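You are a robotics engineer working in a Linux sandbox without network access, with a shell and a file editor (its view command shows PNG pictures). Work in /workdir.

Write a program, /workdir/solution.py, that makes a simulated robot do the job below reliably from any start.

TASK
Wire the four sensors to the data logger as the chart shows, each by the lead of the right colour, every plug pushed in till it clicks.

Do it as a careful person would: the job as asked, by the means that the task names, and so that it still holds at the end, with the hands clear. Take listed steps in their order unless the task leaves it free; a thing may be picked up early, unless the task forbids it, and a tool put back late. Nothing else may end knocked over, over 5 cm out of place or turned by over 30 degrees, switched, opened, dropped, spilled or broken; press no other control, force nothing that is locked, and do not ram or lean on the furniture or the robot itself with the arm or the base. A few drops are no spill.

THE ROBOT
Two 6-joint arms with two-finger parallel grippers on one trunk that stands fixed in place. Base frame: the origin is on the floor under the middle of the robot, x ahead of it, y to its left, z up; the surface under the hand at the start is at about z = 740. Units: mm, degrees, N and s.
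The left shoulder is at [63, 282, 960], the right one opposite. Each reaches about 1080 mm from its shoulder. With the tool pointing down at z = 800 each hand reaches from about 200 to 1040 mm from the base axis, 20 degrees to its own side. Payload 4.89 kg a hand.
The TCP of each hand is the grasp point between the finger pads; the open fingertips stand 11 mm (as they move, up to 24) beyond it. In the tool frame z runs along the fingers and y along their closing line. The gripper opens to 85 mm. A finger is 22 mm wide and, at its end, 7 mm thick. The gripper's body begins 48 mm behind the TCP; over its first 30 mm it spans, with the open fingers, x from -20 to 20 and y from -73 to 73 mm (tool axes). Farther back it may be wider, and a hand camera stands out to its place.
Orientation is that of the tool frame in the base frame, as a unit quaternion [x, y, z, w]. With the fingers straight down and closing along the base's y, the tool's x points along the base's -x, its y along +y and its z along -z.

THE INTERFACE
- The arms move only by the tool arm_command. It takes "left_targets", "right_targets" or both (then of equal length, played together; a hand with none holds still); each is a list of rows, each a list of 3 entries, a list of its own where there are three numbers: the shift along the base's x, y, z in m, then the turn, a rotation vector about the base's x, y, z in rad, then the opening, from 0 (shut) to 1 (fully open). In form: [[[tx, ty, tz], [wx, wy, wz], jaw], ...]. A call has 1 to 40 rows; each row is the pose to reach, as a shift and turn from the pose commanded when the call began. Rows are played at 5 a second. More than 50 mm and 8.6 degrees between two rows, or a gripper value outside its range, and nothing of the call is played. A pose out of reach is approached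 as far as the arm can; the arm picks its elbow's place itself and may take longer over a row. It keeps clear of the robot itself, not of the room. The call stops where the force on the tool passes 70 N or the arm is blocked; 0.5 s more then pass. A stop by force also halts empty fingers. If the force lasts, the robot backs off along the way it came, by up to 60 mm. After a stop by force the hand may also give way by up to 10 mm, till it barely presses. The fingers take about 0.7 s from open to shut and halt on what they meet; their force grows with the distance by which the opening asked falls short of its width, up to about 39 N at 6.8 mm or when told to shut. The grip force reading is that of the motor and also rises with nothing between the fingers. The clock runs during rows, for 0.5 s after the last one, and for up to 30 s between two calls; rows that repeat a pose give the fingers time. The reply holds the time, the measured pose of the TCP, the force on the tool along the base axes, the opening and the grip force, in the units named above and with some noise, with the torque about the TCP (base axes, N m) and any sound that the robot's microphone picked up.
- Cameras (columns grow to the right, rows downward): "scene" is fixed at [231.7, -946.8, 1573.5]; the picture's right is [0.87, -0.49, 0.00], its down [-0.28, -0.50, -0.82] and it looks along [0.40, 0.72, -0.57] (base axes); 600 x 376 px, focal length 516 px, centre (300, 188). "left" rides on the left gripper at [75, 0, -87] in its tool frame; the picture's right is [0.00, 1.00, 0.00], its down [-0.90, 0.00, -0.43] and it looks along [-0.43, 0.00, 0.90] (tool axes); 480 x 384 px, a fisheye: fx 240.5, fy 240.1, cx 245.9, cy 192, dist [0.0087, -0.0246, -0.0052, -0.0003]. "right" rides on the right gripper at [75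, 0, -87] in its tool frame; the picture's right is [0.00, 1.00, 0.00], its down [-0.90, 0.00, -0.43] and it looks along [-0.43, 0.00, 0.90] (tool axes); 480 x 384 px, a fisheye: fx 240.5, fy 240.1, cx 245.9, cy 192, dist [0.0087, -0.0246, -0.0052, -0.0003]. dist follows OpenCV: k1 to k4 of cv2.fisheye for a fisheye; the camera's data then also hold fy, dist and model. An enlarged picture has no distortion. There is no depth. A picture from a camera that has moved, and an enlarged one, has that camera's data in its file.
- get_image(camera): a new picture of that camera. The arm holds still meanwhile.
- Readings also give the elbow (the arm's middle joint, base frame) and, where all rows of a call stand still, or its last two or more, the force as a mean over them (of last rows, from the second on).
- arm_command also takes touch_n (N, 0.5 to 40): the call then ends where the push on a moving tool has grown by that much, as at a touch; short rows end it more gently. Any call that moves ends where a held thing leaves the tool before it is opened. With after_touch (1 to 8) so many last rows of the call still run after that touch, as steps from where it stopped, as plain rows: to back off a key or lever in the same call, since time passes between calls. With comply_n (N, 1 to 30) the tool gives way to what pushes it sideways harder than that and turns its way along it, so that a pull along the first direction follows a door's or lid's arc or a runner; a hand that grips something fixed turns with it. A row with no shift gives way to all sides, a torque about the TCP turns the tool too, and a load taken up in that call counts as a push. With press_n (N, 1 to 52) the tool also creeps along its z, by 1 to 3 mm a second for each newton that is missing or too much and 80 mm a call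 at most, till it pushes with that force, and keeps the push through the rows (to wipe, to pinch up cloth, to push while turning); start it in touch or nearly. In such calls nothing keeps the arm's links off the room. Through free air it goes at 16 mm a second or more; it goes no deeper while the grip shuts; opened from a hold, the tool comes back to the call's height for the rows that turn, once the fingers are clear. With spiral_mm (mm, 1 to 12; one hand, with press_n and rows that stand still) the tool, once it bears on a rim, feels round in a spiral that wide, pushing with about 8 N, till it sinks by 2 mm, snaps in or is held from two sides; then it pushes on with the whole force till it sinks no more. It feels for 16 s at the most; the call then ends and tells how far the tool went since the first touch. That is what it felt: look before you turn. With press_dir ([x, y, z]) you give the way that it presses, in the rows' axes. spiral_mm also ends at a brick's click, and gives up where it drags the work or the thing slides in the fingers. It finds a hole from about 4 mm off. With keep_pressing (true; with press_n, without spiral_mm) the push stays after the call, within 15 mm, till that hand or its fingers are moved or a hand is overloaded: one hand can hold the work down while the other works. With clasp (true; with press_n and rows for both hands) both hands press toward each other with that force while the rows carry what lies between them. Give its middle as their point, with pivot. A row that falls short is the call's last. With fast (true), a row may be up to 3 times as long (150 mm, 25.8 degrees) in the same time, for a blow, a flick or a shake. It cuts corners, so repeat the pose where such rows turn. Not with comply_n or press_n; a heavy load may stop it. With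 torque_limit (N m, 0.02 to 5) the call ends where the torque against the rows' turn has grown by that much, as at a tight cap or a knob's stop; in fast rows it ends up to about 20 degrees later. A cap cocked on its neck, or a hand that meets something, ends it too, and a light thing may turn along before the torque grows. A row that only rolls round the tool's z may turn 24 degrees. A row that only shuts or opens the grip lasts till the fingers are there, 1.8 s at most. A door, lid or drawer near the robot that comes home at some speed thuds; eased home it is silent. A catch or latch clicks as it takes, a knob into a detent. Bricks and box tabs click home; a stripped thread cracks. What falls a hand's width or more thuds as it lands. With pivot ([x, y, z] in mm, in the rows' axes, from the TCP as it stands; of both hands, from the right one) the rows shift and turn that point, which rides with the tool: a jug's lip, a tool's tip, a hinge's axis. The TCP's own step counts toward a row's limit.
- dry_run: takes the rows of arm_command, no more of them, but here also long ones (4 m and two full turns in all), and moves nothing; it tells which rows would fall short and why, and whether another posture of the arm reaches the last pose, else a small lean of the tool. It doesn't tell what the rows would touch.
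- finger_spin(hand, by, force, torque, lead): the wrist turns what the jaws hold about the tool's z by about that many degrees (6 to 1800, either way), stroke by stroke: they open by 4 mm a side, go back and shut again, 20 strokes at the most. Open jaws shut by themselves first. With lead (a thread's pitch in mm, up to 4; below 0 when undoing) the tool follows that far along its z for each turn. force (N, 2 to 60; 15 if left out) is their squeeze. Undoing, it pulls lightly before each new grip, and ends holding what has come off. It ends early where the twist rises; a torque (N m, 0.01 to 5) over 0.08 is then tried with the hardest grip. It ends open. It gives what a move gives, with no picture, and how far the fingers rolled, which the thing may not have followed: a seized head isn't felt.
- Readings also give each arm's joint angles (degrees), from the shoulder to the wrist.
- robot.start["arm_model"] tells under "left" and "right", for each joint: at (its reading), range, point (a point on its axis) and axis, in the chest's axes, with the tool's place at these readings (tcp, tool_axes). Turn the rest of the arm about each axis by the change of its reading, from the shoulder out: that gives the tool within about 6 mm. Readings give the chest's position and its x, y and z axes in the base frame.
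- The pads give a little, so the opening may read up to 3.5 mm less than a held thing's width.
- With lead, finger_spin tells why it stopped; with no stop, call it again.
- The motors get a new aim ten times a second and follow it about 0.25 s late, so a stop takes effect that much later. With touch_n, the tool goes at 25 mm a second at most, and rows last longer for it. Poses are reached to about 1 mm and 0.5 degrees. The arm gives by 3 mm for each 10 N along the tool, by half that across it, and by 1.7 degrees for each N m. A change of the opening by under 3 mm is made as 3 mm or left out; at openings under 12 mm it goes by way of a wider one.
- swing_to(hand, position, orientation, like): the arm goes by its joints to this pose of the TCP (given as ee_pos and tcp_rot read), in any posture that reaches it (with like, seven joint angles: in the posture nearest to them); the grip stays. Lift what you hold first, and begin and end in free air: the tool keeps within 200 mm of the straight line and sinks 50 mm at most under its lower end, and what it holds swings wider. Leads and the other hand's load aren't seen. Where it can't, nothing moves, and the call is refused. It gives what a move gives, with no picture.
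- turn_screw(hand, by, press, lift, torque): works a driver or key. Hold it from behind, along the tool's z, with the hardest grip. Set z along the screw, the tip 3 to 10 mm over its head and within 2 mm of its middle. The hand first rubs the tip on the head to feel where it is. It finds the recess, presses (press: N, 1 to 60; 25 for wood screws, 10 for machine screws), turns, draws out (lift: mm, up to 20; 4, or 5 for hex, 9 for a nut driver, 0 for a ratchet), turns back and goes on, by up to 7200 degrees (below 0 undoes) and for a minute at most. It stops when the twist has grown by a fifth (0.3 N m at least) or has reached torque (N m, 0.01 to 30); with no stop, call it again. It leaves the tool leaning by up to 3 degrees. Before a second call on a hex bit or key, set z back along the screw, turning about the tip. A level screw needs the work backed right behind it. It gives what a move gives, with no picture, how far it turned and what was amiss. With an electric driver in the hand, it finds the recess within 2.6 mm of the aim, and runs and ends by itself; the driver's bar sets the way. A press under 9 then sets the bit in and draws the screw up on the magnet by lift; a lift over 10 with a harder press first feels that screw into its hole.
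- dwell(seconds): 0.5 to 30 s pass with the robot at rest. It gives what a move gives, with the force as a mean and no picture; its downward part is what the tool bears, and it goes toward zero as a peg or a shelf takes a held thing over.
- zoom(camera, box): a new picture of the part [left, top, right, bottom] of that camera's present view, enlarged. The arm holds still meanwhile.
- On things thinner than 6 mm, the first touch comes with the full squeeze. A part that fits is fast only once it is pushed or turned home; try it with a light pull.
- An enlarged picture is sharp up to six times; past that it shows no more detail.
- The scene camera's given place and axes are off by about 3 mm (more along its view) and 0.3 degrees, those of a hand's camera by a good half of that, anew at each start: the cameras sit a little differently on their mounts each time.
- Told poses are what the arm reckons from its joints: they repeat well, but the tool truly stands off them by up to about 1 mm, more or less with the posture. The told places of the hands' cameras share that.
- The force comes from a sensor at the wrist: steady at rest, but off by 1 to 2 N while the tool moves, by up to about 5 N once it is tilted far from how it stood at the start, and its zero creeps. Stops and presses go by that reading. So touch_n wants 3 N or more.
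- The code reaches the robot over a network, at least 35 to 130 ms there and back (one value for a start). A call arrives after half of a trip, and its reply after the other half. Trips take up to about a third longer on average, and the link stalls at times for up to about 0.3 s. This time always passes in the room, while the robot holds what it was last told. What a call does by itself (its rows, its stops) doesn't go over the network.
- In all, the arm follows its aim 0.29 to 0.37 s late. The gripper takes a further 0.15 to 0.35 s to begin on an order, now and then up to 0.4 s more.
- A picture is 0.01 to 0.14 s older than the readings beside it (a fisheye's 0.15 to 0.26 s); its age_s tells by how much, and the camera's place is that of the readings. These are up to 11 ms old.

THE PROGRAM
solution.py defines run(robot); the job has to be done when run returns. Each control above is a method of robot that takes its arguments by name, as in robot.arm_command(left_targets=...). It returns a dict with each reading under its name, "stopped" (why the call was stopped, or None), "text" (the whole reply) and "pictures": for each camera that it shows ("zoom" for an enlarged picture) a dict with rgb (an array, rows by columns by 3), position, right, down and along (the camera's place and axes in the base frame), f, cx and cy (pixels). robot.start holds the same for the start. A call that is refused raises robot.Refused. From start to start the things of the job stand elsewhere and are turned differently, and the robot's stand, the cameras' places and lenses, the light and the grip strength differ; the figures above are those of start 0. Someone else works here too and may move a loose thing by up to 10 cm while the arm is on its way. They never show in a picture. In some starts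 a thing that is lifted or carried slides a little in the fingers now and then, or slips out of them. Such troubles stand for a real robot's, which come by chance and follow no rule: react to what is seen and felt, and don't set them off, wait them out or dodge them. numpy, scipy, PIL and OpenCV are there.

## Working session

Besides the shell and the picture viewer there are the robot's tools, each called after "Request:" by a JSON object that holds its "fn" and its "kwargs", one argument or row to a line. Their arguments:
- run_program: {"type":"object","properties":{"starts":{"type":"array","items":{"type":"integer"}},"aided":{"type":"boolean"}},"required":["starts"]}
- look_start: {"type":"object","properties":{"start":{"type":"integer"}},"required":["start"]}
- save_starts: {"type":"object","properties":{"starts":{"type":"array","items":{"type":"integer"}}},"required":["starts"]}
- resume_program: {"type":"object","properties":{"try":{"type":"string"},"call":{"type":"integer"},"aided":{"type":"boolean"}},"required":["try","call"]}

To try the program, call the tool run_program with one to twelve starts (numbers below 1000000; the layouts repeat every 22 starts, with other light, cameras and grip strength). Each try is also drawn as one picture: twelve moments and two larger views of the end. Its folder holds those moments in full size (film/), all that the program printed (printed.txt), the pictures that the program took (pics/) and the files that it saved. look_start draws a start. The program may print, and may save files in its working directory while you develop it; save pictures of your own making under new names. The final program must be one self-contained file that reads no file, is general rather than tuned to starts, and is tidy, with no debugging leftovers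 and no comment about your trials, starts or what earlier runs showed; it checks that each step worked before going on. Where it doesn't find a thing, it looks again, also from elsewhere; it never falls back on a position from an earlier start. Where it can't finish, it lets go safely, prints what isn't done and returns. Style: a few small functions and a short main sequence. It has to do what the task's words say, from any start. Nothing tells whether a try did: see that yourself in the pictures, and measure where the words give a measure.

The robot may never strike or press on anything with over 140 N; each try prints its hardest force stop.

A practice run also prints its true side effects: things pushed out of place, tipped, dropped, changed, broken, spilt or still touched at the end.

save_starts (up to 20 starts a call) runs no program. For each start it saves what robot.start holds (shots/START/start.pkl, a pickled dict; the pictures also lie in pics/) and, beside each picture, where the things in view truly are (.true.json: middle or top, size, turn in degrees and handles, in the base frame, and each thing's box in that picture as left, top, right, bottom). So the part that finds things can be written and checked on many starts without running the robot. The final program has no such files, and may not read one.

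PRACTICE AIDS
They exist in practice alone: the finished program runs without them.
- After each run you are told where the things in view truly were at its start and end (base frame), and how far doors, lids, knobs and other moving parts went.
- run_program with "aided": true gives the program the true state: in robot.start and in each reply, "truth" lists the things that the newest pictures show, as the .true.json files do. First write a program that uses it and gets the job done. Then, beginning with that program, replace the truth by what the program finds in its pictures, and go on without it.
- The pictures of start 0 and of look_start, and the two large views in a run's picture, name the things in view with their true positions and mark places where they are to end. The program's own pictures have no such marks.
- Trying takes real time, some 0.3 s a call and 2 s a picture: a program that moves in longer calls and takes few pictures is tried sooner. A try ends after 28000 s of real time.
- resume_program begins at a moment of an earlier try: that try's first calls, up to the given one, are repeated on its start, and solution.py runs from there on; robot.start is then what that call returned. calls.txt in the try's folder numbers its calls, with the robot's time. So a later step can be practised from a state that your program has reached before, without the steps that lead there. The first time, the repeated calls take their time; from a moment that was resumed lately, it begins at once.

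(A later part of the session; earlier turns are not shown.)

```bash
cd /workdir && cat dev/p2_hand.py; cat dev/mk.sh; cat dev/devhead*
```

```text
# ---------------------------------------------------------------- hands

class Mishap(Exception):
    """A step did not work out."""


def posture(yaw=0.0, lean=LEAN):
    """The fingers pointing down, turned by yaw (rad), their tips leaning forward by so many degrees."""
    return Rotation.from_euler("ZY", [yaw, -np.radians(lean)]) * Rotation.from_quat([0, 1, 0, 0])


class Hand:
    """One arm. place and turn are the measured pose of its TCP, aim and aimed_turn the commanded one."""

    def __init__(self, robot, side):
        self.robot, self.side = robot, side
        self.outward = Y if side == "left" else -Y
        self.jaw = 85.0
        self.read(robot.start)

    def read(self, reply, goal=None):
        self.place = np.array(reply[f"{self.side}_ee_pos"])
        self.turn = Rotation.from_quat(reply[f"{self.side}_tcp_rot"])
        self.opening = reply[f"{self.side}_opening"]
        self.aim, self.aimed_turn = goal if goal and not reply["stopped"] else (self.place, self.turn)

    def row(self, place, turn):
        return [((place - self.aim) / 1000).tolist(), (turn * self.aimed_turn.inv()).as_rotvec().tolist(), self.jaw / 85]

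    def rows(self, place, turn, step=45.0):
        """A straight move in steps of about that many mm, and a row to settle."""
        shift, swing, jaw = self.row(place, turn)
        count = min(int(max(np.linalg.norm(shift) * 1000 / step, np.linalg.norm(swing) / 0.14)) + 1, 38)
        return [[[s * share for s in shift], [w * share for w in swing], jaw]
                for share in [k / count for k in range(1, count + 1)] + [1.0]]

    def command(self, place, turn=None, step=45.0, **options):
        turn = self.aimed_turn if turn is None else turn
        reply = self.robot.arm_command(**{f"{self.side}_targets": self.rows(place, turn, step)}, **options)
        self.read(reply, (place, turn))
        #DEV log(" ", self.side[0], reply["t"], self.place, "F", np.array(reply[self.side + "_force"]), "open", self.opening, options or "", (reply["stopped"] or "")[:110], *[l for l in reply["text"].split("\n") if not l.startswith(("left", "right", "chest", "t:", "stopped"))])
        return reply

    def move(self, place, turn=None, **options):
        """Goes to a pose through free air."""
        stopped = self.command(place, turn, **options)["stopped"]
        if stopped or np.linalg.norm(self.place - place) > 6:
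            self.aim, self.aimed_turn = self.place, self.turn
            raise Mishap(stopped or "a pose was not reached")

    def carry(self, place, turn=None):
        """Moves a lead, and stops before a snagged cord pulls hard."""
        self.move(place, turn, step=10.0, touch_n=6)

    def feel(self, shift, force, step=2.0):
        """Goes slowly till the push grows by that force."""
        return self.command(self.aim + shift, step=step, touch_n=force)

    def set_jaw(self, opening):
        self.jaw = opening
        self.command(self.aim)

    def at_height(self, height):
        return np.append(self.aim[:2], height)

    def reaches(self, poses):
        reply = self.robot.dry_run(**{f"{self.side}_targets": [self.row(*pose) for pose in poses]})
        #DEV "fall short" in reply["text"] and log("dry", self.side, reply["text"])
        return "fall short" not in reply["text"]

    def picture(self, box=None):
        if box:
            return self.robot.zoom(camera=self.side, box=box)["pictures"]["zoom"]
        return self.robot.get_image(camera=self.side)["pictures"][self.side]


def move_both(hands, middle, spread, lean):
    """Puts the open hands to either side of a point."""
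    goals = [(np.add(middle, spread * hand.outward), posture(0, lean)) for hand in hands]
    for hand in hands:
        hand.jaw = 85.0
    rows = [hand.rows(*goal) for hand, goal in zip(hands, goals)]
    left, right = (own + own[-1:] * (max(map(len, rows)) - len(own)) for own in rows)
    reply = hands[0].robot.arm_command(left_targets=left, right_targets=right)
    for hand, goal in zip(hands, goals):
        hand.read(reply, goal if np.linalg.norm(reply[f"{hand.side}_ee_pos"] - goal[0]) < 6 else None)
    #DEV log("both", reply["t"], hands[0].place, hands[1].place, reply["stopped"] or "", *[l for l in reply["text"].split("\n") if not l.startswith(("left", "right", "chest", "t:", "stopped"))])
#!/bin/bash
# usage: mk.sh part...   builds a development solution.py
cd /workdir && cat dev/p1_see.py dev/devhead.py dev/p2_hand.py "$@" | sed 's/#DEV //' > solution.py && python3 -c "import ast;ast.parse(open('solution.py').read())"


np.set_printoptions(precision=1, suppress=True, linewidth=200)
likeness_log, patch_log = [], []
def log(*a):
    with open("log.txt", "a") as f:
        print(*a, file=f)
SPITE = False
TILTS, LIFTS = [], []
def tilt_test(hand):
    if TILTS:
        t = TILTS.pop(0); log("TILT", t)
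        turn = hand.aimed_turn * Rotation.from_euler("Y", np.radians(t[0]))
        pivot = hand.aim + hand.aimed_turn.apply([0, 0, 20.5])
        hand.move(pivot - turn.apply([0, 0, 20.5]) + t[1] * Z, turn)
def height_test(grasp):
    if LIFTS:
        t = LIFTS.pop(0); log("LIFT", t)
        grasp.offset = grasp.offset - grasp.hand.turn.inv().apply([0, t[1], t[0]])
```

```bash
cd /workdir && cat dev/p3_act.py | head -420
```

```text
# ---------------------------------------------------------------- looking round

@dataclass
class Seat:
    """How a plug sat once it had clicked in."""
    hand: Hand
    grip: np.ndarray     # where that hand's TCP stood
    plug: Plug
    pic: dict


@dataclass(eq=False)
class Socket:
    name: str
    colour: str          # of the lead that belongs in it
    place: np.ndarray
    seat: Seat = None
    misses: int = 0      # failed tries since its plug was last pulled clear
    pulls: tuple = ()    # where its plug lay each time that it was pulled clear


def look_at_chart(hands):
    for middle, spread, lean in (((780, 0, 1140), 170, 36), ((740, -120, 1120), 170, 42), ((740, 120, 1120), 170, 42),
                                 ((720, 0, 1080), 280, 46), ((820, 0, 1160), 150, 30)):
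        move_both(hands, middle, spread, lean)
        for hand, box in zip(hands, ([60, 30, 280, 230], [212, 30, 432, 230])):
            chart = read_chart(hand.picture(box))
            if chart:
                return chart
    raise Mishap("the chart could not be read")


def look_at_sockets(hands, chart):
    """The eight sockets, from left to right."""
    pics = []
    for middle in ((690, 0, 900), (660, -70, 900), (720, 60, 910), (620, 0, 890)):
        move_both(hands, middle, 190, 48)
        pics += [hand.picture(box) for hand in hands for box in ([65, 110, 285, 200], [207, 110, 427, 200])]
        places = find_sockets(pics[-4:]) or find_sockets(pics)
        if places:
            sockets = [Socket(name, colour, places[name]) for colour, names in chart.items() for name in names]
            return sorted(sockets, key=lambda socket: -socket.place[1])
    raise Mishap("the sockets could not be found")


def middle_of(sockets):
    return np.median([socket.place for socket in sockets], axis=0)


def is_loose(plug, pic, sockets):
    """False for a plug that sits in its socket and only seems to lie on the bench."""
    eye = pic["position"]
    raised = eye + (plug.place - eye) * (eye[2] - SOCKET) / (eye[2] - LYING)
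    return all(np.linalg.norm(raised + COLLAR * X - socket.place) > 16
               for socket in sockets if socket.seat and socket.colour == plug.colour)


def survey(hands, sockets, first_view):
    """The loose ends, the likeliest first. Looks from other places while some are missing."""
    middle = middle_of(sockets)
    wanted = Counter(socket.colour for socket in sockets if not socket.seat)
    ends = []
    for count in range(len(BENCH_VIEWS)):
        shift, spread, least_score = BENCH_VIEWS[(first_view + count) % len(BENCH_VIEWS)]
        move_both(hands, middle + shift, spread, 5)
        seen = []
        for hand in hands:
            pic = hand.picture()
            area = ((middle[0] - 400, middle[0] + 20), (hand.place[1] - 330, hand.place[1] + 330))
            seen += [(plug.score - abs(plug.place[1] - hand.place[1]) / 1000, pic, plug)
                     for plug in find_plugs(pic, area, wanted) if plug.score > least_score and is_loose(plug, pic, sockets)]
        for _, pic, plug in sorted(seen, key=lambda entry: -entry[0]):
            alike = [end for end in ends if end.colour == plug.colour]
            if len(alike) < wanted[plug.colour] and all(np.linalg.norm(end.place - plug.place) > 25 for end in alike):
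                ends.append(End(pic, plug))
                #DEV log("   seen", count, plug.colour, plug.place, round(np.degrees(plug.yaw)), round(plug.score, 2), round(ends[-1].crowding), sorted({(k // 20 * 20, c) for c, _, k in ends[-1].on_top}))
        if len(ends) == sum(wanted.values()) or (ends and count >= 2):
            return ends
    raise Mishap("no loose plug was found")


# ---------------------------------------------------------------- choosing the next plug

def pair_up(ends, sockets):
    """{loose end: the socket that it should go into}"""
    jobs = {}
    for colour in COLOURS:
        empty = [socket for socket in sockets if socket.colour == colour and not socket.seat]
        own = sorted((end for end in ends if end.colour == colour), key=lambda end: -end.place[1])
        if len(own) == 1:
            empty.sort(key=lambda socket: abs(socket.place[1] - own[0].place[1]))
        jobs.update(zip(own, empty))
    return jobs


def waiting(socket, sockets):
    """For a channel, how many empty sockets its lead would arch over."""
    first, last = [k for k, other in enumerate(sockets) if other.colour == socket.colour]
    return sum(not other.seat for other in sockets[first + 1:last]) if socket.name in CHANNELS else 0


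def drags(end, other):
    """From 0 to 1, how surely moving an end would drag along another, whose cord lies on it."""
    return max((np.interp(along, (170, 350), (1, 0)) * np.interp(np.linalg.norm(crossing - other.place), (70, 200), (1, 0.4))
                for top, crossing, along in end.on_top if top == other.colour), default=0)


def covers(end, socket, place):
    """From 0 to 1, how surely an end's cord would lie over a place once it is plugged in."""
    straight = socket.place - 90 * X
    cord = np.vstack([np.linspace(socket.place, straight, 20), np.linspace(straight, end.bend, 40)])
    return np.interp(np.linalg.norm((cord - place)[:, :2], axis=1).min(), (22, 50), (1, 0))


def anchor(colour, sockets):
    """Where the cord of a lead with one end plugged in begins to bend freely, or None."""
    return next((socket.place - 60 * X for socket in sockets if socket.seat and socket.colour == colour), None)


def free_spot(end, socket, sockets):
    """A place near a plug that is clear of cords, also of those to come, and the cost of getting it there."""
    places = grid(end.place * Y + socket.place * X + BENCH * Z, X, Y, np.arange(-280, -70, 2.0), np.arange(-190, 190, 2.0))
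    room = ndimage.distance_transform_edt(shown(end.pic, COLOURS, places) < 0.3, 2.0)
    places, room = places[::4, ::4].reshape(-1, 3), room[::4, ::4].ravel()
    home = next(other for other in sockets if other.colour == end.colour and other.name in SENSORS)
    cost = np.linalg.norm(places - end.place, axis=1) / 5 + np.abs(places[:, 1] - home.place[1]) / 7 - np.minimum(room, 40)
    cost += np.maximum(np.abs(socket.place[0] - 165 - places[:, 0]) - 70, 0)
    cost += np.max([np.interp(np.abs(places[:, 1] - other.place[1]), (25, 55), (30, 0))
                    for other in sockets if other is not socket], axis=0)
    barriers = {end.colour} | {top for top, _, _ in end.on_top}
    ways, cords = np.linspace(places, end.place, 100, axis=1), np.linspace(places, end.bend, 100, axis=1)
    cost += 35 * (shown(end.pic, barriers, ways) * (np.linalg.norm(ways - end.place, axis=2) > 24)).max(1)
    cost += 15 * sum(shown(end.pic, [colour], cords[:, :80]).max(1) for colour in COLOURS if colour != end.colour)
    if anchor(end.colour, sockets) is not None:
        cost += np.maximum(np.linalg.norm(places - anchor(end.colour, sockets), axis=1) - 290, 0)
    return places[cost.argmin()], cost.min()


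def best_to_park(jobs, sockets):
    """The loose end that is most easily moved out of the way of another that is due, or None."""
    costs = {}
    for end, socket in jobs.items():
        due = [job for job in jobs.items() if job[0] is not end and not waiting(job[1], sockets)]
        hindered = [job for job in due if max(drags(job[0], end), covers(*job, end.place)) > 0.5]
        movable = end.bare > 60 and len(socket.pulls) + socket.misses < 2 and all(drags(end, other) < 0.4 for other in jobs)
        if hindered and movable:
            spot, cost = free_spot(end, socket, sockets)
            #DEV log("   park", socket.name, spot, round(cost))
            if cost < 40 and any(covers(*job, spot) < 0.3 for job in hindered):
                costs[end] = cost + min(end.crowding, 20)
    return min(costs, key=costs.get, default=None)


def choose(ends, sockets):
    """The next loose end, its socket, and whether it is only to be moved out of another's way.

    Inner leads go before those that arch over them; ends that lie on top, free and near go before the rest.
    """
    jobs = pair_up(ends, sockets)
    harm = {end: sum(max(5 * drags(end, other), 2.5 * covers(end, socket, other.place)) for other in jobs if other is not end)
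            for end, socket in jobs.items()}

    def cost(end):
        socket = jobs[end]
        effort = np.linalg.norm(end.place - socket.place) / 150 + (end.crowding > 5) + 2 * (end.bare < 30)
        #DEV log("   cost", socket.name, "harm", round(harm[end], 2), "effort", round(effort, 2), "wait", waiting(socket, sockets), "crowd", round(end.crowding), "bare", end.bare)
        #DEV if SPITE: return -harm[end] - min(end.crowding, 30) + 2 * socket.misses + 40 * waiting(socket, sockets)
        return 20 * waiting(socket, sockets) + harm[end] + effort + socket.misses + len(socket.pulls) / 2

    best = min(jobs, key=cost)
    #DEV if SPITE: return best, jobs[best], False
    parked = best_to_park(jobs, sockets) if harm[best] > 1.2 or best.bare < 30 else None
    if not parked:
        return best, jobs[best], False
    socket = jobs[parked]
    too_early = waiting(socket, sockets) or any(covers(parked, socket, other.place) > 0.4 for other in jobs if other is not parked)
    return parked, socket, too_early


# ---------------------------------------------------------------- taking a plug

def wrap(angle):
    return (angle + np.pi) % (2 * np.pi) - np.pi


def grip_yaw(plug):
    """The hand's yaw for a plug; one that points at the robot is taken the other way round."""
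    yaw = wrap(plug.yaw)
    return yaw if abs(yaw) < 1.8 else yaw - np.copysign(np.pi, yaw)


def over(plug, height):
    """The hand's pose over a plug."""
    return np.append((plug.at(GRIP) - 3.5 * heading(grip_yaw(plug)))[:2], height), posture(grip_yaw(plug))


def under_plugged_lead(plug, sockets):
    """Whether it lies where a lead hangs from its socket."""
    return any(socket.seat and abs(socket.place[1] - plug.place[1]) < 30 and socket.place[0] - plug.place[0] < 95
               for socket in sockets)


def has_room(plug, sockets):
    """Whether the gripper clears the boxes, and the leads that hang from them, when it takes the plug."""
    front = over(plug, TOUCH)[0][0] + 20 + 60 * abs(np.sin(plug.yaw))
    return front < middle_of(sockets)[0] and not under_plugged_lead(plug, sockets)


def make_way(hand, sockets):
    aside = np.array([middle_of(sockets)[0] - 300, 0, 1000]) + 430 * hand.outward
    if np.linalg.norm(hand.place - aside) > 20:
        hand.move(aside, posture(0, 5))


def choose_hand(hands, plug, socket, sockets):
    """The hand that reaches the plug and its socket, or else the plug alone; the other one makes way."""
    needs = [over(plug, HOVER), over(plug, TOUCH - 5), (socket.place - 10 * X + 20 * Z, posture())]
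    order = hands if socket in sockets[:4] else hands[::-1]
    for poses in (needs, needs[:2]):
        for hand, other in (order, order[::-1]):
            make_way(other, sockets)
            if hand.reaches(poses):
                return hand, poses is needs
    raise Mishap("no hand reaches the plug")


def look_closely(hand, plug, sockets):
    """Hovers over a plug and finds it anew."""
    hand.jaw = OPEN
    for _ in range(3):
        place, turn = over(plug, HOVER)
        hand.move(np.minimum(place, [middle_of(sockets)[0] - 55, np.inf, np.inf]), turn)
        pic, last = hand.picture(), plug
        found = find_plugs(pic, [(centre - 40, centre + 40) for centre in plug.place[:2]], [plug.colour])
        found.append(PlugView(pic, plug).fit(plug, ("x", "y", "yaw")))
        plug = max(found, key=lambda other: other.score * is_loose(other, pic, sockets))
        #DEV log("   close", plug.place, round(np.degrees(plug.yaw)), round(plug.score, 2), round(crowding(pic, plug)))
        if plug.score < 0.4 or not is_loose(plug, pic, sockets):
            break
        if np.linalg.norm(plug.at(20) - last.at(20)) < 12:
            return plug, pic
    raise Mishap("the plug is no longer where it was seen")


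def reach_down(hand, plug):
    """Lowers the open fingers round a plug till they touch. Gives their height above the bench."""
    hand.move(*over(plug, HOVER))
    hand.feel((TOUCH - 6 - HOVER) * Z, 5, step=3.0)
    #DEV log("   touch", round(hand.place[2] - TOUCH, 1))
    return hand.place[2] - TOUCH


def shed_cords(hand, face):
    """Lets go and moves toward the boxes, so that a cord that has caught round a finger slackens and falls off."""
    hand.set_jaw(OPEN)
    hand.command(hand.at_height(max(HOVER + 20, hand.aim[2])))
    hand.command(hand.aim + np.clip(face - 60 - hand.aim[0], 0, 50) * X)


class Grasp:
    """How a plug sits in a hand."""

    def __init__(self, hand, plug):
        self.hand, self.colour = hand, plug.colour
        self.note(plug)

    def note(self, plug):
        self.offset, self.axis = self.hand.turn.inv().apply([plug.at(GRIP) - self.hand.place, plug.axis])

    def plug(self):
        offset, axis = self.hand.turn.apply([self.offset, self.axis])
        return Plug(self.colour, self.hand.place + offset - GRIP * axis, np.arctan2(axis[1], axis[0]), np.arcsin(axis[2]))

    def pose(self, point, level=False):
        """The hand's pose that brings the gripped part to a point, facing the boxes and, if asked, with the plug level."""
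        tilt = np.degrees(np.arcsin(posture().apply(self.axis)[2]))
        turn = posture(0, LEAN - level * np.clip(tilt, -32, 15))
        return point - turn.apply(self.offset), turn

    def look(self, along, height):
        """Sees the plug anew, given the height of one point along it. Gives the picture."""
        pic, guess = self.hand.picture([181, 170, 311, 300]), self.plug()
        view = PlugView(pic, guess)
        plug = view.fit(view.fit(guess, ("x", "y", "yaw", "pitch")), ("x", "y", "z", "yaw", "pitch"))
        hidden = 1 - view.open[view.draw(plug, [(BODY, 1)]) > 0].mean()
        #DEV log("   in hand", plug.place, plug.place - guess.place, np.degrees([plug.yaw, plug.pitch - PITCH_BIAS]), round(plug.score, 2), round(hidden, 2))
        if plug.score < 0.55 or hidden > 0.1 or not 11 < self.hand.opening < 16:
            raise Mishap("the fingers do not hold the plug alone")
        plug.pitch = plug.pitch - PITCH_BIAS if abs(plug.pitch - PITCH_BIAS) > np.radians(3) else 0.0
        sight = plug.at(along) - pic["position"]
        plug.place += sight * (height - plug.at(along)[2]) / sight[2]
        self.note(plug)
        return pic


def pick(hand, plug):
    """Grips a lying plug, whose collar rests on the bench even if its cord tilts it."""
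    if reach_down(hand, plug) > 2.5:
        raise Mishap("the fingers came down on something")
    hand.move(hand.aim + 1.3 * Z)
    #DEV tilt_test(hand)
    hand.set_jaw(0.0)
    grasp = Grasp(hand, plug)
    grasp.look(COLLAR, LYING)
    return grasp


def put_back(hand, spot):
    """Lays down what the hand may still hold."""
    if hand.opening > 2:
        hand.command(hand.at_height(HOVER), step=10.0, touch_n=10)
        hand.command(np.append(spot[:2] + (2 * GRIP, 0), HOVER), posture(), step=10.0, touch_n=10)
        hand.feel((TOUCH + 1 - hand.aim[2]) * Z, 5, step=4.0)


# ---------------------------------------------------------------- freeing a plug

def take_hold(hand, grip, lag):
    """Shuts the fingers on a cord, or on a plug's upper half, above any cord beside it. Gives their height."""
    least, most = (0.0, 2.5) if lag > 20 else (4.6, 6.5)
    height = reach_down(hand, grip)
    if height > most:
        raise Mishap("the fingers came down on something")
    hand.move(hand.at_height(TOUCH + max(height + 0.7, least)))
    hand.set_jaw(0.0)
    #DEV log("   holds", hand.opening)
    if hand.opening < 1.5:
        raise Mishap("the fingers missed the lead")
    return hand.aim[2]


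def lift_away(hand, grip, lag, spot):
    """Takes a lead lag mm behind its plug, lifts it over the others and lays the plug at a spot, facing the boxes."""
    #DEV log("PULL lift", grip.place, round(np.degrees(grip.yaw)), "lag", lag, "to", spot)
    low, high = take_hold(hand, grip, lag), max(HOVER, TOUCH + lag + 5)
    yaw = np.clip(grip_yaw(grip) - wrap(grip.yaw), -1.7, 1.7)
    behind = lag * heading(grip.yaw + yaw - grip_yaw(grip))
    hand.carry(hand.at_height(high))
    hand.carry(np.append((spot - 0.7 * behind)[:2], high), posture(yaw))
    hand.carry(np.append((spot - behind)[:2], low + 18))
    hand.feel(-17 * Z, 5, step=3.0)


def draw_cord(hand, grip, lag, fixed):
    """Takes a cord lag mm behind its plug and draws it on, till the plug lies about where the fingers were."""
    goal = grip.place - min(lag + 15, 170) * grip.axis
    if fixed is not None:
        goal = fixed + (goal - fixed) * min((410 - lag) / np.linalg.norm(goal - fixed), 1)
    #DEV log("PULL cord", grip.place, round(np.degrees(grip.yaw)), "lag", lag, "to", goal)
    height = take_hold(hand, grip, lag) + 10
    hand.carry(hand.at_height(height))
    hand.carry(np.append(goal[:2], height))


def pull_clear(hand, end, plug, socket, sockets):
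    """Lifts away a plug that lies on top, and draws out one that lies underneath. Each try takes it at another place."""
    grips = [(grip, lag) for grip, lag in end.grips() if has_room(grip, sockets) and grip.place[0] > socket.place[0] - 320]
    grips = [entry for entry in grips if crowding(end.pic, entry[0]) < 5] or grips
    reach = 0 if under_plugged_lead(plug, sockets) else min(end.bare - 12, 130)
    lifts = [(grip, lag) for grip, lag in grips if lag < reach][:3:2]
    if reach > 20 and has_room(plug, sockets):
        lifts.insert(1 if end.crowding > 5 else 0, (plug, -GRIP))
    tries = lifts + [(grip, lag) for grip, lag in grips if lag >= max(reach, 60)][::3]
    if not tries:
        raise Mishap("there is no room to take the lead")
    number = sum(np.linalg.norm(place - plug.place) < 40 for place in socket.pulls) % len(tries)
    socket.pulls, socket.misses = (*socket.pulls, plug.place), 0
    if number < len(lifts):
        lift_away(hand, *tries[number], free_spot(end, socket, sockets)[0])
    else:
        draw_cord(hand, *tries[number], anchor(end.colour, sockets))


# ---------------------------------------------------------------- plugging in

def line_up(hand, grasp, socket):
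    """Brings the held plug level before the socket, its pin 7 mm from the hole."""
    place, turn = grasp.pose(socket.place - 50 * X)
    hand.carry(hand.at_height(HOVER))
    hand.carry(np.append(place[:2], HOVER), turn)
    for _ in range(3):
        hand.move(*grasp.pose(socket.place - 50 * X), step=15.0)
        gripped = grasp.plug().at(GRIP)
        pic = grasp.look(GRIP, gripped[2])
        if np.linalg.norm(grasp.plug().at(GRIP) - gripped) > 2.5:
            raise Mishap("the plug has slid in the fingers")
        last, socket.place = socket.place, close_ring(pic, socket.place)
        if abs(socket.place[1] - last[1]) < 2.5:
            break
    #DEV height_test(grasp)
    hand.move(*grasp.pose(socket.place - (TIP - GRIP + 7) * X, level=True))


def push_home(hand, grasp):
    """Pushes the plug in till it clicks. If it jams, feels for the hole and sets the plug level in it."""
    #DEV before = hand.aim
    heard = hand.feel(33 * X, 20)["text"]
    #DEV log("   went", round(hand.place[0] - before[0], 1), "snap" in heard, (hand.place - before)[1:])
    if "snap" not in heard:
        hand.command(hand.aim - 2 * X)
        heard += hand.command(hand.aim, press_n=10, spiral_mm=5, press_dir=[1, 0, 0])["text"]
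        #DEV log("   went", round(hand.place[0] - before[0], 1), "snap" in heard, (hand.place - before)[1:])
    for _ in range(2):
        if "sank" in heard and "snap" not in heard:
            grasp.look(TIP, SOCKET)
            heard += hand.command(*grasp.pose(np.append(grasp.plug().at(GRIP)[:2], SOCKET), level=True), step=2.0)["text"]
            heard += hand.feel(20 * X, 20)["text"]
            #DEV log("   went", round(hand.place[0] - before[0], 1), "snap" in heard, (hand.place - before)[1:])
    if "snap" not in heard:
        raise Mishap("the plug did not click")
    press(hand)


def press(hand):
    """Presses the held plug against its stop and eases off."""
    hand.command(hand.aim + 5 * X, step=2.0)
    hand.command(hand.aim - 4 * X)
```

```bash
cd /workdir && cat dev/p3_act.py | tail -n +421
```

```text
def see_seated(hand, socket):
    """The plug in a socket as the hand over it sees it, or None, and that picture."""
    pic = hand.picture([191, 132, 301, 242])
    guess = Plug(socket.colour, socket.place - COLLAR * X, 0.0)
    if socket.seat:
        guess = socket.seat.plug
        pic = align(pic, socket.seat.pic, guess.at(COLLAR) + 10 * Z)
    view = PlugView(pic, guess)
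    plug = view.fit(guess, ("x", "y", "yaw"))
    #DEV log("   seated", socket.name, (plug.place - guess.place).round(2).tolist(), round(np.degrees(plug.yaw - guess.yaw), 1), round(plug.score, 2), view.shows(plug), "again" if socket.seat else "")
    return plug if view.shows(plug) and np.linalg.norm(plug.place - guess.place) < 14 else None, pic


def leave_seated(hand, socket):
    """Lets go of a plug that is home, and notes how it sits."""
    grip, socket.seat = np.array([socket.place[0] - 22, hand.place[1], SOCKET + 19.5]), None
    #DEV log("   release", hand.place - grip)
    hand.set_jaw(OPEN)
    hand.command(np.append(grip[:2], HOVER + 20), posture())
    plug, pic = see_seated(hand, socket)
    if not plug:
        raise Mishap("the plug did not stay in its socket")
    socket.seat = Seat(hand, grip, plug, pic)


def plug_in(hand, plug, socket, spot):
    """Takes a plug to its socket. If it won't go in, lays it down at the spot."""
    grasp = pick(hand, plug)
    try:
        line_up(hand, grasp, socket)
        push_home(hand, grasp)
    except Mishap:
        hand.feel(np.clip(socket.place[0] - 60 - hand.aim[0], -45, -1) * X, 25, step=5.0)
        put_back(hand, spot)
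        raise
    leave_seated(hand, socket)


def connect(hands, end, socket, in_the_way, sockets):
    """Puts one plug into its socket, or else moves it to where it is free."""
    socket.misses += 1
    hand, reaches_socket = choose_hand(hands, end.plug, socket, sockets)
    plug, pic = look_closely(hand, end.plug, sockets)
    free = crowding(pic, plug) < 5 and has_room(plug, sockets) and abs(wrap(plug.yaw)) < 1.8
    try:
        if free and reaches_socket and socket.misses <= 3 and not in_the_way:
            plug_in(hand, plug, socket, free_spot(end, socket, sockets)[0])
        else:
            pull_clear(hand, end, plug, socket, sockets)
    finally:
        if not socket.seat:
            shed_cords(hand, socket.place[0])


def is_still_home(hands, socket, sockets):
    """Looks at a plug again, since tugs on its cord may have drawn it out, and presses it back if need be."""
    seat, hand = socket.seat, socket.seat.hand
    make_way(hands[hand is hands[0]], sockets)
    hand.jaw = OPEN
    hand.move(np.append(seat.grip[:2], HOVER + 20), posture())
    plug, _ = see_seated(hand, socket)
    if not plug:
        socket.seat = None
        return False
    creep = seat.plug.place[0] - plug.place[0]
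    if creep < 0.4 and abs(plug.yaw - seat.plug.yaw) < np.radians(2):
        return True
    #DEV log("PRESS AGAIN", socket.name)
    hand.move(hand.aim - (creep + 1) * X)
    if not hand.feel((seat.grip[2] - hand.aim[2]) * Z, 8, step=4.0)["stopped"]:
        hand.set_jaw(0.0)
        hand.feel(25 * X, 20)
        press(hand)
    leave_seated(hand, socket)
    return False


def wire(hands, sockets):
    """Plugs in one end after the other. True once a last look has found every plug home."""
    failures = 0
    for _ in range(60):
        seated = [socket for socket in sockets if socket.seat]
        try:
            if seated == sockets or failures % 4 == 3:
                if all([is_still_home(hands, socket, sockets) for socket in seated]) and seated == sockets:
                    return True
            if not all(socket.seat for socket in sockets):
                end, socket, in_the_way = choose(survey(hands, sockets, max(failures - 1, 0)), sockets)
                #DEV log("JOB", end.colour, end.place, socket.name + ("~" if in_the_way else ""))
                connect(hands, end, socket, in_the_way, sockets)
            failures = 0
        except (Mishap, hands[0].robot.Refused) as mishap:
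            #DEV log("MISHAP", mishap)
            failures += 1
    return False


def run(robot):
    hands = [Hand(robot, "left"), Hand(robot, "right")]
    try:
        sockets = look_at_sockets(hands, look_at_chart(hands))
    except (Mishap, robot.Refused) as mishap:
        return print(f"Nothing is wired: {mishap}.")
    #DEV log({s.name: s.place for s in sockets}, [s.colour for s in sockets])
    done = wire(hands, sockets)
    move_both(hands, middle_of(sockets) + (-220, 0, 220), 250, 5)
    missing = ", ".join(socket.name for socket in sockets if not socket.seat)
    print("All eight plugs are in." if done else f"Not wired: {missing}." if missing else "Not every plug is sure to be home.")
```

```bash
cd /workdir && ls runs/022_start120 runs/022_start120/pics | head -80; head -150 runs/022_start110/log.txt | cut -c1-230
```

```text
runs/022_start120:
calls.txt
film
film.png
log.txt
pics
printed.txt
solution.py

runs/022_start120/pics:
000_left.json
000_left.png
000_right.json
000_right.png
000_scene.json
000_scene.png
002_zoom.json
002_zoom.png
004_zoom.json
004_zoom.png
005_zoom.json
005_zoom.png
006_zoom.json
006_zoom.png
007_zoom.json
007_zoom.png
010_zoom.json
010_zoom.png
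011_zoom.json
011_zoom.png
012_zoom.json
012_zoom.png
013_zoom.json
013_zoom.png
015_zoom.json
015_zoom.png
016_zoom.json
016_zoom.png
017_zoom.json
017_zoom.png
018_zoom.json
018_zoom.png
021_zoom.json
021_zoom.png
022_zoom.json
022_zoom.png
023_zoom.json
023_zoom.png
024_zoom.json
024_zoom.png
both 2.1 [ 779.5  170.2 1140.2] [ 779.7 -169.5 1139.6] 
both 4.6 [689.3 190.1 900.5] [ 689.9 -190.   899.7] 
both 7.3 [660.  120.2 899.7] [ 659.8 -260.   900.3] 
{'GPS': array([877.1, 295.2, 780. ]), 'LEAN': array([877.1, 179.4, 780. ]), '1': array([877.6,  64. , 780. ]), '2': array([876.4,  26.5, 780. ]), '3': array([877.1, -12.7, 780. ]), '4': array([876.1, -50.5, 780. ]), 'LAMBDA': arra
both 10.4 [711.6 197.1 949.8] [ 712.3 -182.5  949.8] 
   seen 0 green [717.2 152.1 747. ] 27 0.79 0 [(np.int64(180), 'red')]
   seen 0 green [685.5 269.5 747. ] 23 0.8 0 []
   seen 0 yellow [ 766.6 -155.   747. ] -19 0.75 0 [(np.int64(260), 'red')]
   seen 0 blue [ 767.9 -224.4  747. ] -8 0.76 0 []
   seen 0 red [760.9  78.3 747. ] -12 0.73 0 [(np.int64(120), 'green')]
   seen 0 red [741.9 -31.4 747. ] -7 0.75 0 []
   seen 0 blue [ 748.  -363.8  747. ] -8 0.74 0 []
   seen 0 yellow [816.5 -23.6 747. ] -21 0.71 0 [(np.int64(240), 'red'), (np.int64(260), 'red')]
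   cost LEAN harm 7.05 effort 1.05 wait 0 crowd 0 bare 133
   cost 1 harm 2.5 effort 1.13 wait 0 crowd 0 bare inf
   cost 4 harm 3.57 effort 0.49 wait 0 crowd 0 bare 259
   cost LAMBDA harm 2.48 effort 0.76 wait 0 crowd 0 bare 260
   cost GPS harm 0 effort 1.31 wait 0 crowd 0 bare inf
   cost 2 harm 3.67 effort 1.37 wait 2 crowd 0 bare 185
   cost 3 harm 5.0 effort 1.6 wait 2 crowd 0 bare inf
   cost BEACON harm 0 effort 1.02 wait 0 crowd 0 bare inf
JOB blue [ 748.  -363.8  747. ] BEACON
  l 18.7 [576.9 430.3 999.8] F [-0.1  0.6  1.2] open 85.1  
  r 20.8 [ 739.9 -362.7  822.1] F [0.4 0.3 0.2] open 24.3  
   close [ 748.  -362.1  747. ] -8 0.84 0
  r 22.1 [ 739.8 -360.7  822.1] F [0.  0.4 0.3] open 24.3  
  r 27.1 [ 739.9 -361.   765.6] F [0.1 0.2 1.2] open 24.3 {'touch_n': 5} stopped in row 22 (right hand): the force on the tool changed by as much as was asked; the commanded pose now 
   touch 0.4
  r 28.2 [ 739.8 -360.9  766.5] F [-0.2  0.   0.1] open 24.3  
  r 29.8 [ 739.9 -361.   766.6] F [-0.3  0.1  0.3] open 14.1  
   in hand [ 750.3 -362.7  746.6] [ 2.3 -0.6 -0.4] [-8.2  2. ] 0.82 0.0
  r 33.1 [ 739.4 -361.   821.7] F [-0.1  0.2 -0.4] open 14.1 {'touch_n': 6} 
  r 38.4 [ 826.8 -299.4  821.7] F [-0.4  0.  -0.2] open 14.1 {'touch_n': 6} 
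  r 39.8 [ 826.8 -299.6  799.1] F [0.  0.2 0.2] open 14.1  
   in hand [ 837.2 -299.4  779.7] [0.5 0.3 0.2] [0.  1.2] 0.83 0.0
   ring [4.5 0.2 0. ] 0.98
  r 41.1 [ 843.6 -300.   799.1] F [-0.5  0.3 -0.1] open 14.1  
  r 44.4 [ 860.5 -299.8  799.3] F [-1.7  0.1  0.8] open 14.1 {'touch_n': 20} stopped in row 14 (right hand): the force on the tool changed by as much as was asked; the commanded pose now  heard: snap
   went 16.2 True [ 0.2 -0.3]
  r 45.9 [ 860.5 -299.8  799.4] F [-16.5  -0.1   3.3] open 14.1  
  r 47.1 [ 860.4 -299.8  799.2] F [-7.4  0.3  1. ] open 14.1  
   release [-4.5  0.  -0.3]
  r 49.1 [ 860.4 -299.8  799.2] F [0.  0.4 0. ] open 24.0  
  r 50.2 [ 865.4 -300.3  841.9] F [ 0.   0.4 -0.1] open 24.0  
   seated BEACON [-3.77, -0.05, 0.0] 0.4 0.89 True 
both 52.7 [711.6 196.9 949.2] [ 712.6 -183.4  949.7] 
   seen 0 green [717.5 152.1 747. ] 27 0.81 0 [(np.int64(180), 'red')]
   seen 0 green [685.7 269.6 747. ] 23 0.8 0 []
   seen 0 yellow [ 767.1 -155.2  747. ] -19 0.75 0 [(np.int64(260), 'red')]
   seen 0 blue [ 768.6 -224.1  747. ] -11 0.76 0 []
   seen 0 red [760.9  78.4 747. ] -12 0.74 0 [(np.int64(120), 'green')]
   seen 0 red [742.6 -31.5 747. ] -8 0.75 0 []
   seen 0 yellow [817.2 -23.6 747. ] -20 0.72 0 [(np.int64(260), 'red')]
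   cost LEAN harm 7.08 effort 1.05 wait 0 crowd 0 bare 131
   cost 1 harm 2.5 effort 1.12 wait 0 crowd 0 bare inf
   cost 4 harm 3.55 effort 0.48 wait 0 crowd 0 bare 260
   cost LAMBDA harm 2.48 effort 0.76 wait 0 crowd 0 bare 260
   cost GPS harm 0 effort 1.31 wait 0 crowd 0 bare inf
   cost 2 harm 3.69 effort 1.37 wait 2 crowd 0 bare 184
   cost 3 harm 4.79 effort 1.6 wait 2 crowd 0 bare inf
JOB green [685.7 269.6 747. ] GPS
  r 60.5 [ 577.3 -430.1  999.8] F [0.2 0.4 0.1] open 85.1  
  l 62.3 [677.3 266.3 821.5] F [0.2 0.5 0.8] open 24.3  
   close [683.5 269.5 747. ] 22 0.83 0
  l 63.6 [675.2 266.3 821.6] F [0.  0.7 1.3] open 24.3  
  l 68.5 [675.8 266.5 765.1] F [0.9 0.3 1.4] open 24.3 {'touch_n': 5} stopped in row 21 (left hand): the force on the tool changed by as much as was asked; the commanded pose now l
   touch -0.1
  l 69.6 [675.5 266.4 766.3] F [0.3 0.3 0.3] open 24.3  
  l 71.2 [675.6 266.4 766.3] F [0.3 0.5 0.6] open 14.1  
   in hand [683.7 270.9 744.8] [ 0.2  1.5 -2.2] [22.5 -3.6] 0.79 0.0
  l 74.5 [675.1 266.5 821.9] F [0.4 0.7 0.9] open 14.1 {'touch_n': 6} 
  l 81.6 [825.9 293.5 821.6] F [-0.4  0.3 -0.2] open 14.1 {'touch_n': 6} 
  l 83.0 [825.4 293.4 798.3] F [-0.3  0.6  1.4] open 14.1  
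   in hand [838.5 295.  772.7] [ 7.4  0.6 -7.2] [ 0.4 -0.9] 0.84 0.0
   ring [0.2 6.  0. ] -0.18
  l 84.3 [826.1 299.1 798.2] F [-0.7  0.1  0.4] open 14.1  
   in hand [839.5 300.9 772.7] [ 7.7  0.2 -7.4] [ 0.8 -0.3] 0.85 0.0
   ring [0.8 0.8 0. ] 0.71
  l 85.7 [839.8 300.  798.1] F [-0.5  0.6  0.7] open 14.1  
  l 89.4 [859.5 300.4 798.9] F [-1.9  1.   0.6] open 14.1 {'touch_n': 20} stopped in row 16 (left hand): the force on the tool changed by as much as was asked; the commanded pose now l heard: snap
   went 19.4 True [0.2 0.8]
  l 90.9 [859.7 300.3 799. ] F [-20.7   2.3   6. ] open 14.1  
  l 92.1 [859.5 300.3 798.7] F [-7.7  1.5  3.4] open 14.1  
   release [ 3.4  0.  -0.8]
  l 94.1 [859.4 300.4 798.8] F [-0.2  0.2  0.9] open 24.0  
  l 95.2 [856.5 299.8 841.1] F [-0.6  1.1  1.1] open 24.0  
   seated GPS [2.48, 0.02, 0.0] 0.3 0.85 True 
both 97.7 [712.9 196.8 949.3] [ 712.7 -182.5  949.8] 
   seen 0 yellow [ 766.8 -155.1  747. ] -19 0.75 0 [(np.int64(260), 'red'), (np.int64(280), 'red')]
   seen 0 blue [ 768.3 -223.9  747. ] -11 0.76 0 []
   seen 0 green [741.2 103.6 747. ] -10 0.77 151 [(np.int64(120), 'red')]
   seen 0 red [767.3  74.6 747. ] -25 0.74 0 [(np.int64(60), 'green'), (np.int64(80), 'green')]
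   seen 0 red [742.1 -31.5 747. ] -9 0.75 0 []
   seen 0 yellow [816.8 -23.7 747. ] -21 0.71 0 [(np.int64(240), 'red')]
   cost LEAN harm 5.0 effort 1.04 wait 0 crowd 0 bare 74
   cost 1 harm 3.0 effort 1.13 wait 0 crowd 0 bare inf
   cost 4 harm 3.87 effort 0.49 wait 0 crowd 0 bare 243
   cost LAMBDA harm 2.16 effort 0.76 wait 0 crowd 0 bare 276
   cost 2 harm 5.09 effort 2.06 wait 2 crowd 151 bare 120
   cost 3 harm 4.76 effort 1.6 wait 2 crowd 0 bare inf
   park 1 [645.6  82.5 740. ] 9
JOB red [742.1 -31.5 747. ] 1~
  r 105.6 [ 577.2 -429.6  999.6] F [-0.2  0.9  0. ] open 85.1  
  l 107.8 [733.9 -30.5 820.7] F [-1.1  0.5  0.7] open 24.0  
   close [742.1 -28.8 747. ] -9 0.82 0
PULL lift [742.1 -28.8 747. ] -9 lag 5.0 to [645.6  82.5 740. ]
  l 109.1 [734.2 -27.8 821.7] F [-0.1  0.9  0.6] open 24.0  
  l 114.0 [734.5 -27.8 765.2] F [0.2 0.8 2. ] open 24.0 {'touch_n': 5} stopped in row 22 (left hand): the force on the tool changed by as much as was asked; the commanded pose now l
   touch 0.0
  l 115.2 [734.2 -27.9 769.6] F [-0.2  0.7  1.1] open 24.0  
  l 116.7 [734.2 -27.9 769.7] F [-0.1  0.3  1.3] open 14.1  
   holds 14.1
  l 119.8 [734.  -27.8 822.2] F [-0.7  0.4  1.2] open 14.1 {'touch_n': 6} 
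  l 126.5 [642.1  82.4 821.7] F [ 0.2 -0.7  0.1] open 14.1 {'touch_n': 6} 
  l 128.9 [640.6  82.4 788. ] F [-0.3  0.7  1.1] open 14.1 {'touch_n': 6} 
  l 131.0 [640.8  82.4 770.8] F [-0.3  0.5  1.8] open 14.1 {'touch_n': 5} 
  l 132.6 [640.8  82.4 770.8] F [-0.2  0.1  1.8] open 23.7  
  l 134.0 [640.3  82.3 842. ] F [-0.1 -0.6 -0.3] open 23.7  
  l 135.3 [690.3  82.9 842. ] F [-0.9  0.1  0.6] open 23.7  
both 137.7 [712.  196.8 949.6] [ 712.2 -182.7  949.5] 
   seen 0 yellow [ 766.9 -155.1  747. ] -19 0.75 0 []
   seen 0 blue [ 768.4 -223.9  747. ] -11 0.76 0 []
   seen 0 red [652.7  84.  747. ] 2 0.79 0 []
   seen 0 green [742.4 100.6 747. ] -19 0.75 146 [(np.int64(140), 'red'), (np.int64(160), 'red')]
   seen 0 red [767.   74.2 747. ] -28 0.75 0 [(np.int64(60), 'green'), (np.int64(80), 'green')]
   seen 0 yellow [816.7 -23.5 747. ] -20 0.72 0 []
   cost LEAN harm 0 effort 1.64 wait 0 crowd 0 bare inf
   cost 1 harm 5.0 effort 0.77 wait 0 crowd 0 bare 75
   cost 4 harm 0 effort 0.49 wait 0 crowd 0 bare inf
   cost LAMBDA harm 0 effort 0.76 wait 0 crowd 0 bare inf
   cost 2 harm 6.88 effort 2.04 wait 2 crowd 146 bare 148
   cost 3 harm 2.5 effort 1.6 wait 2 crowd 0 bare inf
JOB yellow [816.7 -23.5 747. ] 4
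  l 145.0 [576.9 430.4 999.8] F [-1.   0.3  0.9] open 85.1  
  r 147.2 [808.9 -20.3 820.9] F [-0.2  0.2  0.3] open 24.0  
   close [816.8 -23.6 747. ] -21 0.83 0
  r 148.6 [808.8 -20.4 821.1] F [-0.1  0.1  0.4] open 24.0  
  r 153.4 [808.8 -20.7 765.5] F [-0.3  0.3  1.5] open 24.0 {'touch_n': 5} stopped in row 21 (right hand): the force on the tool changed by as much as was asked; the commanded pose now 
   touch 0.3
  r 154.5 [808.7 -20.7 766.5] F [0.  0.3 0.3] open 24.0  
  r 156.1 [808.7 -20.7 766.7] F [-0.1  0.1  0.7] open 14.1  
   in hand [817.4 -24.5 747.9] [ 0.6 -0.8  0.9] [-21.3   0.4] 0.8 0.0
  r 159.5 [808.9 -20.6 822. ] F [-0.1  0.5 -0.5] open 14.1 {'touch_n': 6} 
  r 161.7 [821.  -49.6 822.2] F [-0.5  0.4 -0.1] open 14.1 {'touch_n': 6} 
  r 163.1 [820.9 -49.3 799.5] F [0.  0.4 0.2] open 14.1  
   in hand [830.2 -49.4 781. ] [-1.2  0.3  1.3] [-0.3 -0.4] 0.81 0.0
   ring [5.5 4.4 0. ] -0.6
  r 164.4 [826.  -45.  799.5] F [-0.3  0.1  0.2] open 14.1  
   in hand [834.6 -45.2 781.3] [-2.  -0.   1.6] [-0.3 -0.4] 0.82 0.0
   ring [5.8 7.6 0. ] -0.44
```

```bash
cd /workdir && cat dev/mont.py; cat dev/cam.py; sed -n 4p runs/022_start110/log.txt; cat runs/022_start120/log.txt; python3 dev/mont.py 2 700 runs/022_start120/pics/00[4-7]_zoom.png runs/022_start120/pics/01[0-3]_zoom.png; ls v | head
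```

```text
import sys,cv2,numpy as np
def mont(files,out,cols=4,size=480,label=True):
    T=[]
    for f in files:
        im=cv2.imread(f) if isinstance(f,str) else f
        s=size/max(im.shape[:2]); im=cv2.resize(im,None,fx=s,fy=s,interpolation=cv2.INTER_AREA if s<1 else cv2.INTER_CUBIC)
        t=np.zeros((size,size,3),np.uint8); t[:im.shape[0],:im.shape[1]]=im[:size,:size]
        if isinstance(f,str) and label: cv2.putText(t,'/'.join(f.split('/')[-3::2]),(3,14),0,.45,(255,0,255),1)
        T.append(t)
    while len(T)%cols: T.append(np.zeros_like(T[0]))
    cv2.imwrite(out,np.vstack([np.hstack(T[i:i+cols]) for i in range(0,len(T),cols)]))
if __name__=='__main__':
    mont(sys.argv[3:],'/workdir/v/a.png',int(sys.argv[1]),int(sys.argv[2]))
import json,cv2,numpy as np
def load(f):
    d=json.load(open(f.replace('.png','.json')))
    for k in ('position','right','down','along','dist'):
        if k in d: d[k]=np.array(d[k],float)
    d['rgb']=cv2.imread(f)[...,::-1].copy(); return d
def ray(p,u,v):
    x=(u-p['cx'])/p['f']; y=(v-p['cy'])/p.get('fy',p['f'])
    if p.get('model')=='fisheye':
        td=np.hypot(x,y); t=td; k=p['dist']
        for _ in range(10): t=td/(1+k[0]*t**2+k[1]*t**4+k[2]*t**6+k[3]*t**8)
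        s=np.tan(t)/td; x*=s;y*=s
    r=p['right']*x+p['down']*y+p['along']; return r/np.linalg.norm(r)
def tri(obs):
    A=np.zeros((3,3));b=np.zeros(3)
    for p,u,v in obs:
        r=ray(p,u,v);M=np.eye(3)-np.outer(r,r);A+=M;b+=M@p['position']
    return np.linalg.solve(A,b)
def onz(p,u,v,z):
    r=ray(p,u,v); return p['position']+r*(z-p['position'][2])/r[2]
def onx(p,u,v,x):
    r=ray(p,u,v); return p['position']+r*(x-p['position'][0])/r[0]
def proj(p,P):
    Q=(np.asarray(P,float)-p['position'])@np.array([p['right'],p['down'],p['along']]).T
    if p.get('model')=='fisheye':
        r=np.hypot(Q[...,0],Q[...,1])+1e-9; t=np.arctan2(r,Q[...,2]); k=p['dist']
        s=t*(1+k[0]*t**2+k[1]*t**4+k[2]*t**6+k[3]*t**8)/r
    else: s=1/Q[...,2]
    return np.stack([p['cx']+p['f']*s*Q[...,0],p['cy']+p.get('fy',p['f'])*s*Q[...,1]],-1)
def ortho(p,x0,x1,y0,y1,z,res=1.):
    X,Y=np.meshgrid(np.arange(x1,x0,-res),np.arange(y1,y0,-res),indexing='ij')
    uv=proj(p,np.stack([X,Y,np.full_like(X,z)],-1)).astype(np.float32)
    return cv2.remap(p['rgb'],uv[...,0],uv[...,1],cv2.INTER_LINEAR)
{'GPS': array([877.1, 295.2, 780. ]), 'LEAN': array([877.1, 179.4, 780. ]), '1': array([877.6,  64. , 780. ]), '2': array([876.4,  26.5, 780. ]), '3': array([877.1, -12.7, 780. ]), '4': array([876.1, -50.5, 780. ]), 'LAMBDA': array([ 875.9, -165.4,  780. ]), 'BEACON': array([ 882.4, -300.1,  780. ])} ['green', 'red', 'red', 'green', 'blue', 'yellow', 'yellow', 'blue']
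both 2.3 [ 780.   170.  1139.7] [ 780.  -170.5 1140.1] 
both 4.7 [689.8 190.1 899.9] [ 689.8 -190.1  899.8] 
both 7.4 [660.2 120.3 900. ] [ 659.8 -259.8  900.4] 
both 10.9 [719.9 250.4 909.4] [ 719.9 -129.7  909.8] 
both 14.6 [619.9 189.6 889.8] [ 619.5 -190.3  889.9] 
a.png
b.png
f0.png
f1.png
f2.png
```

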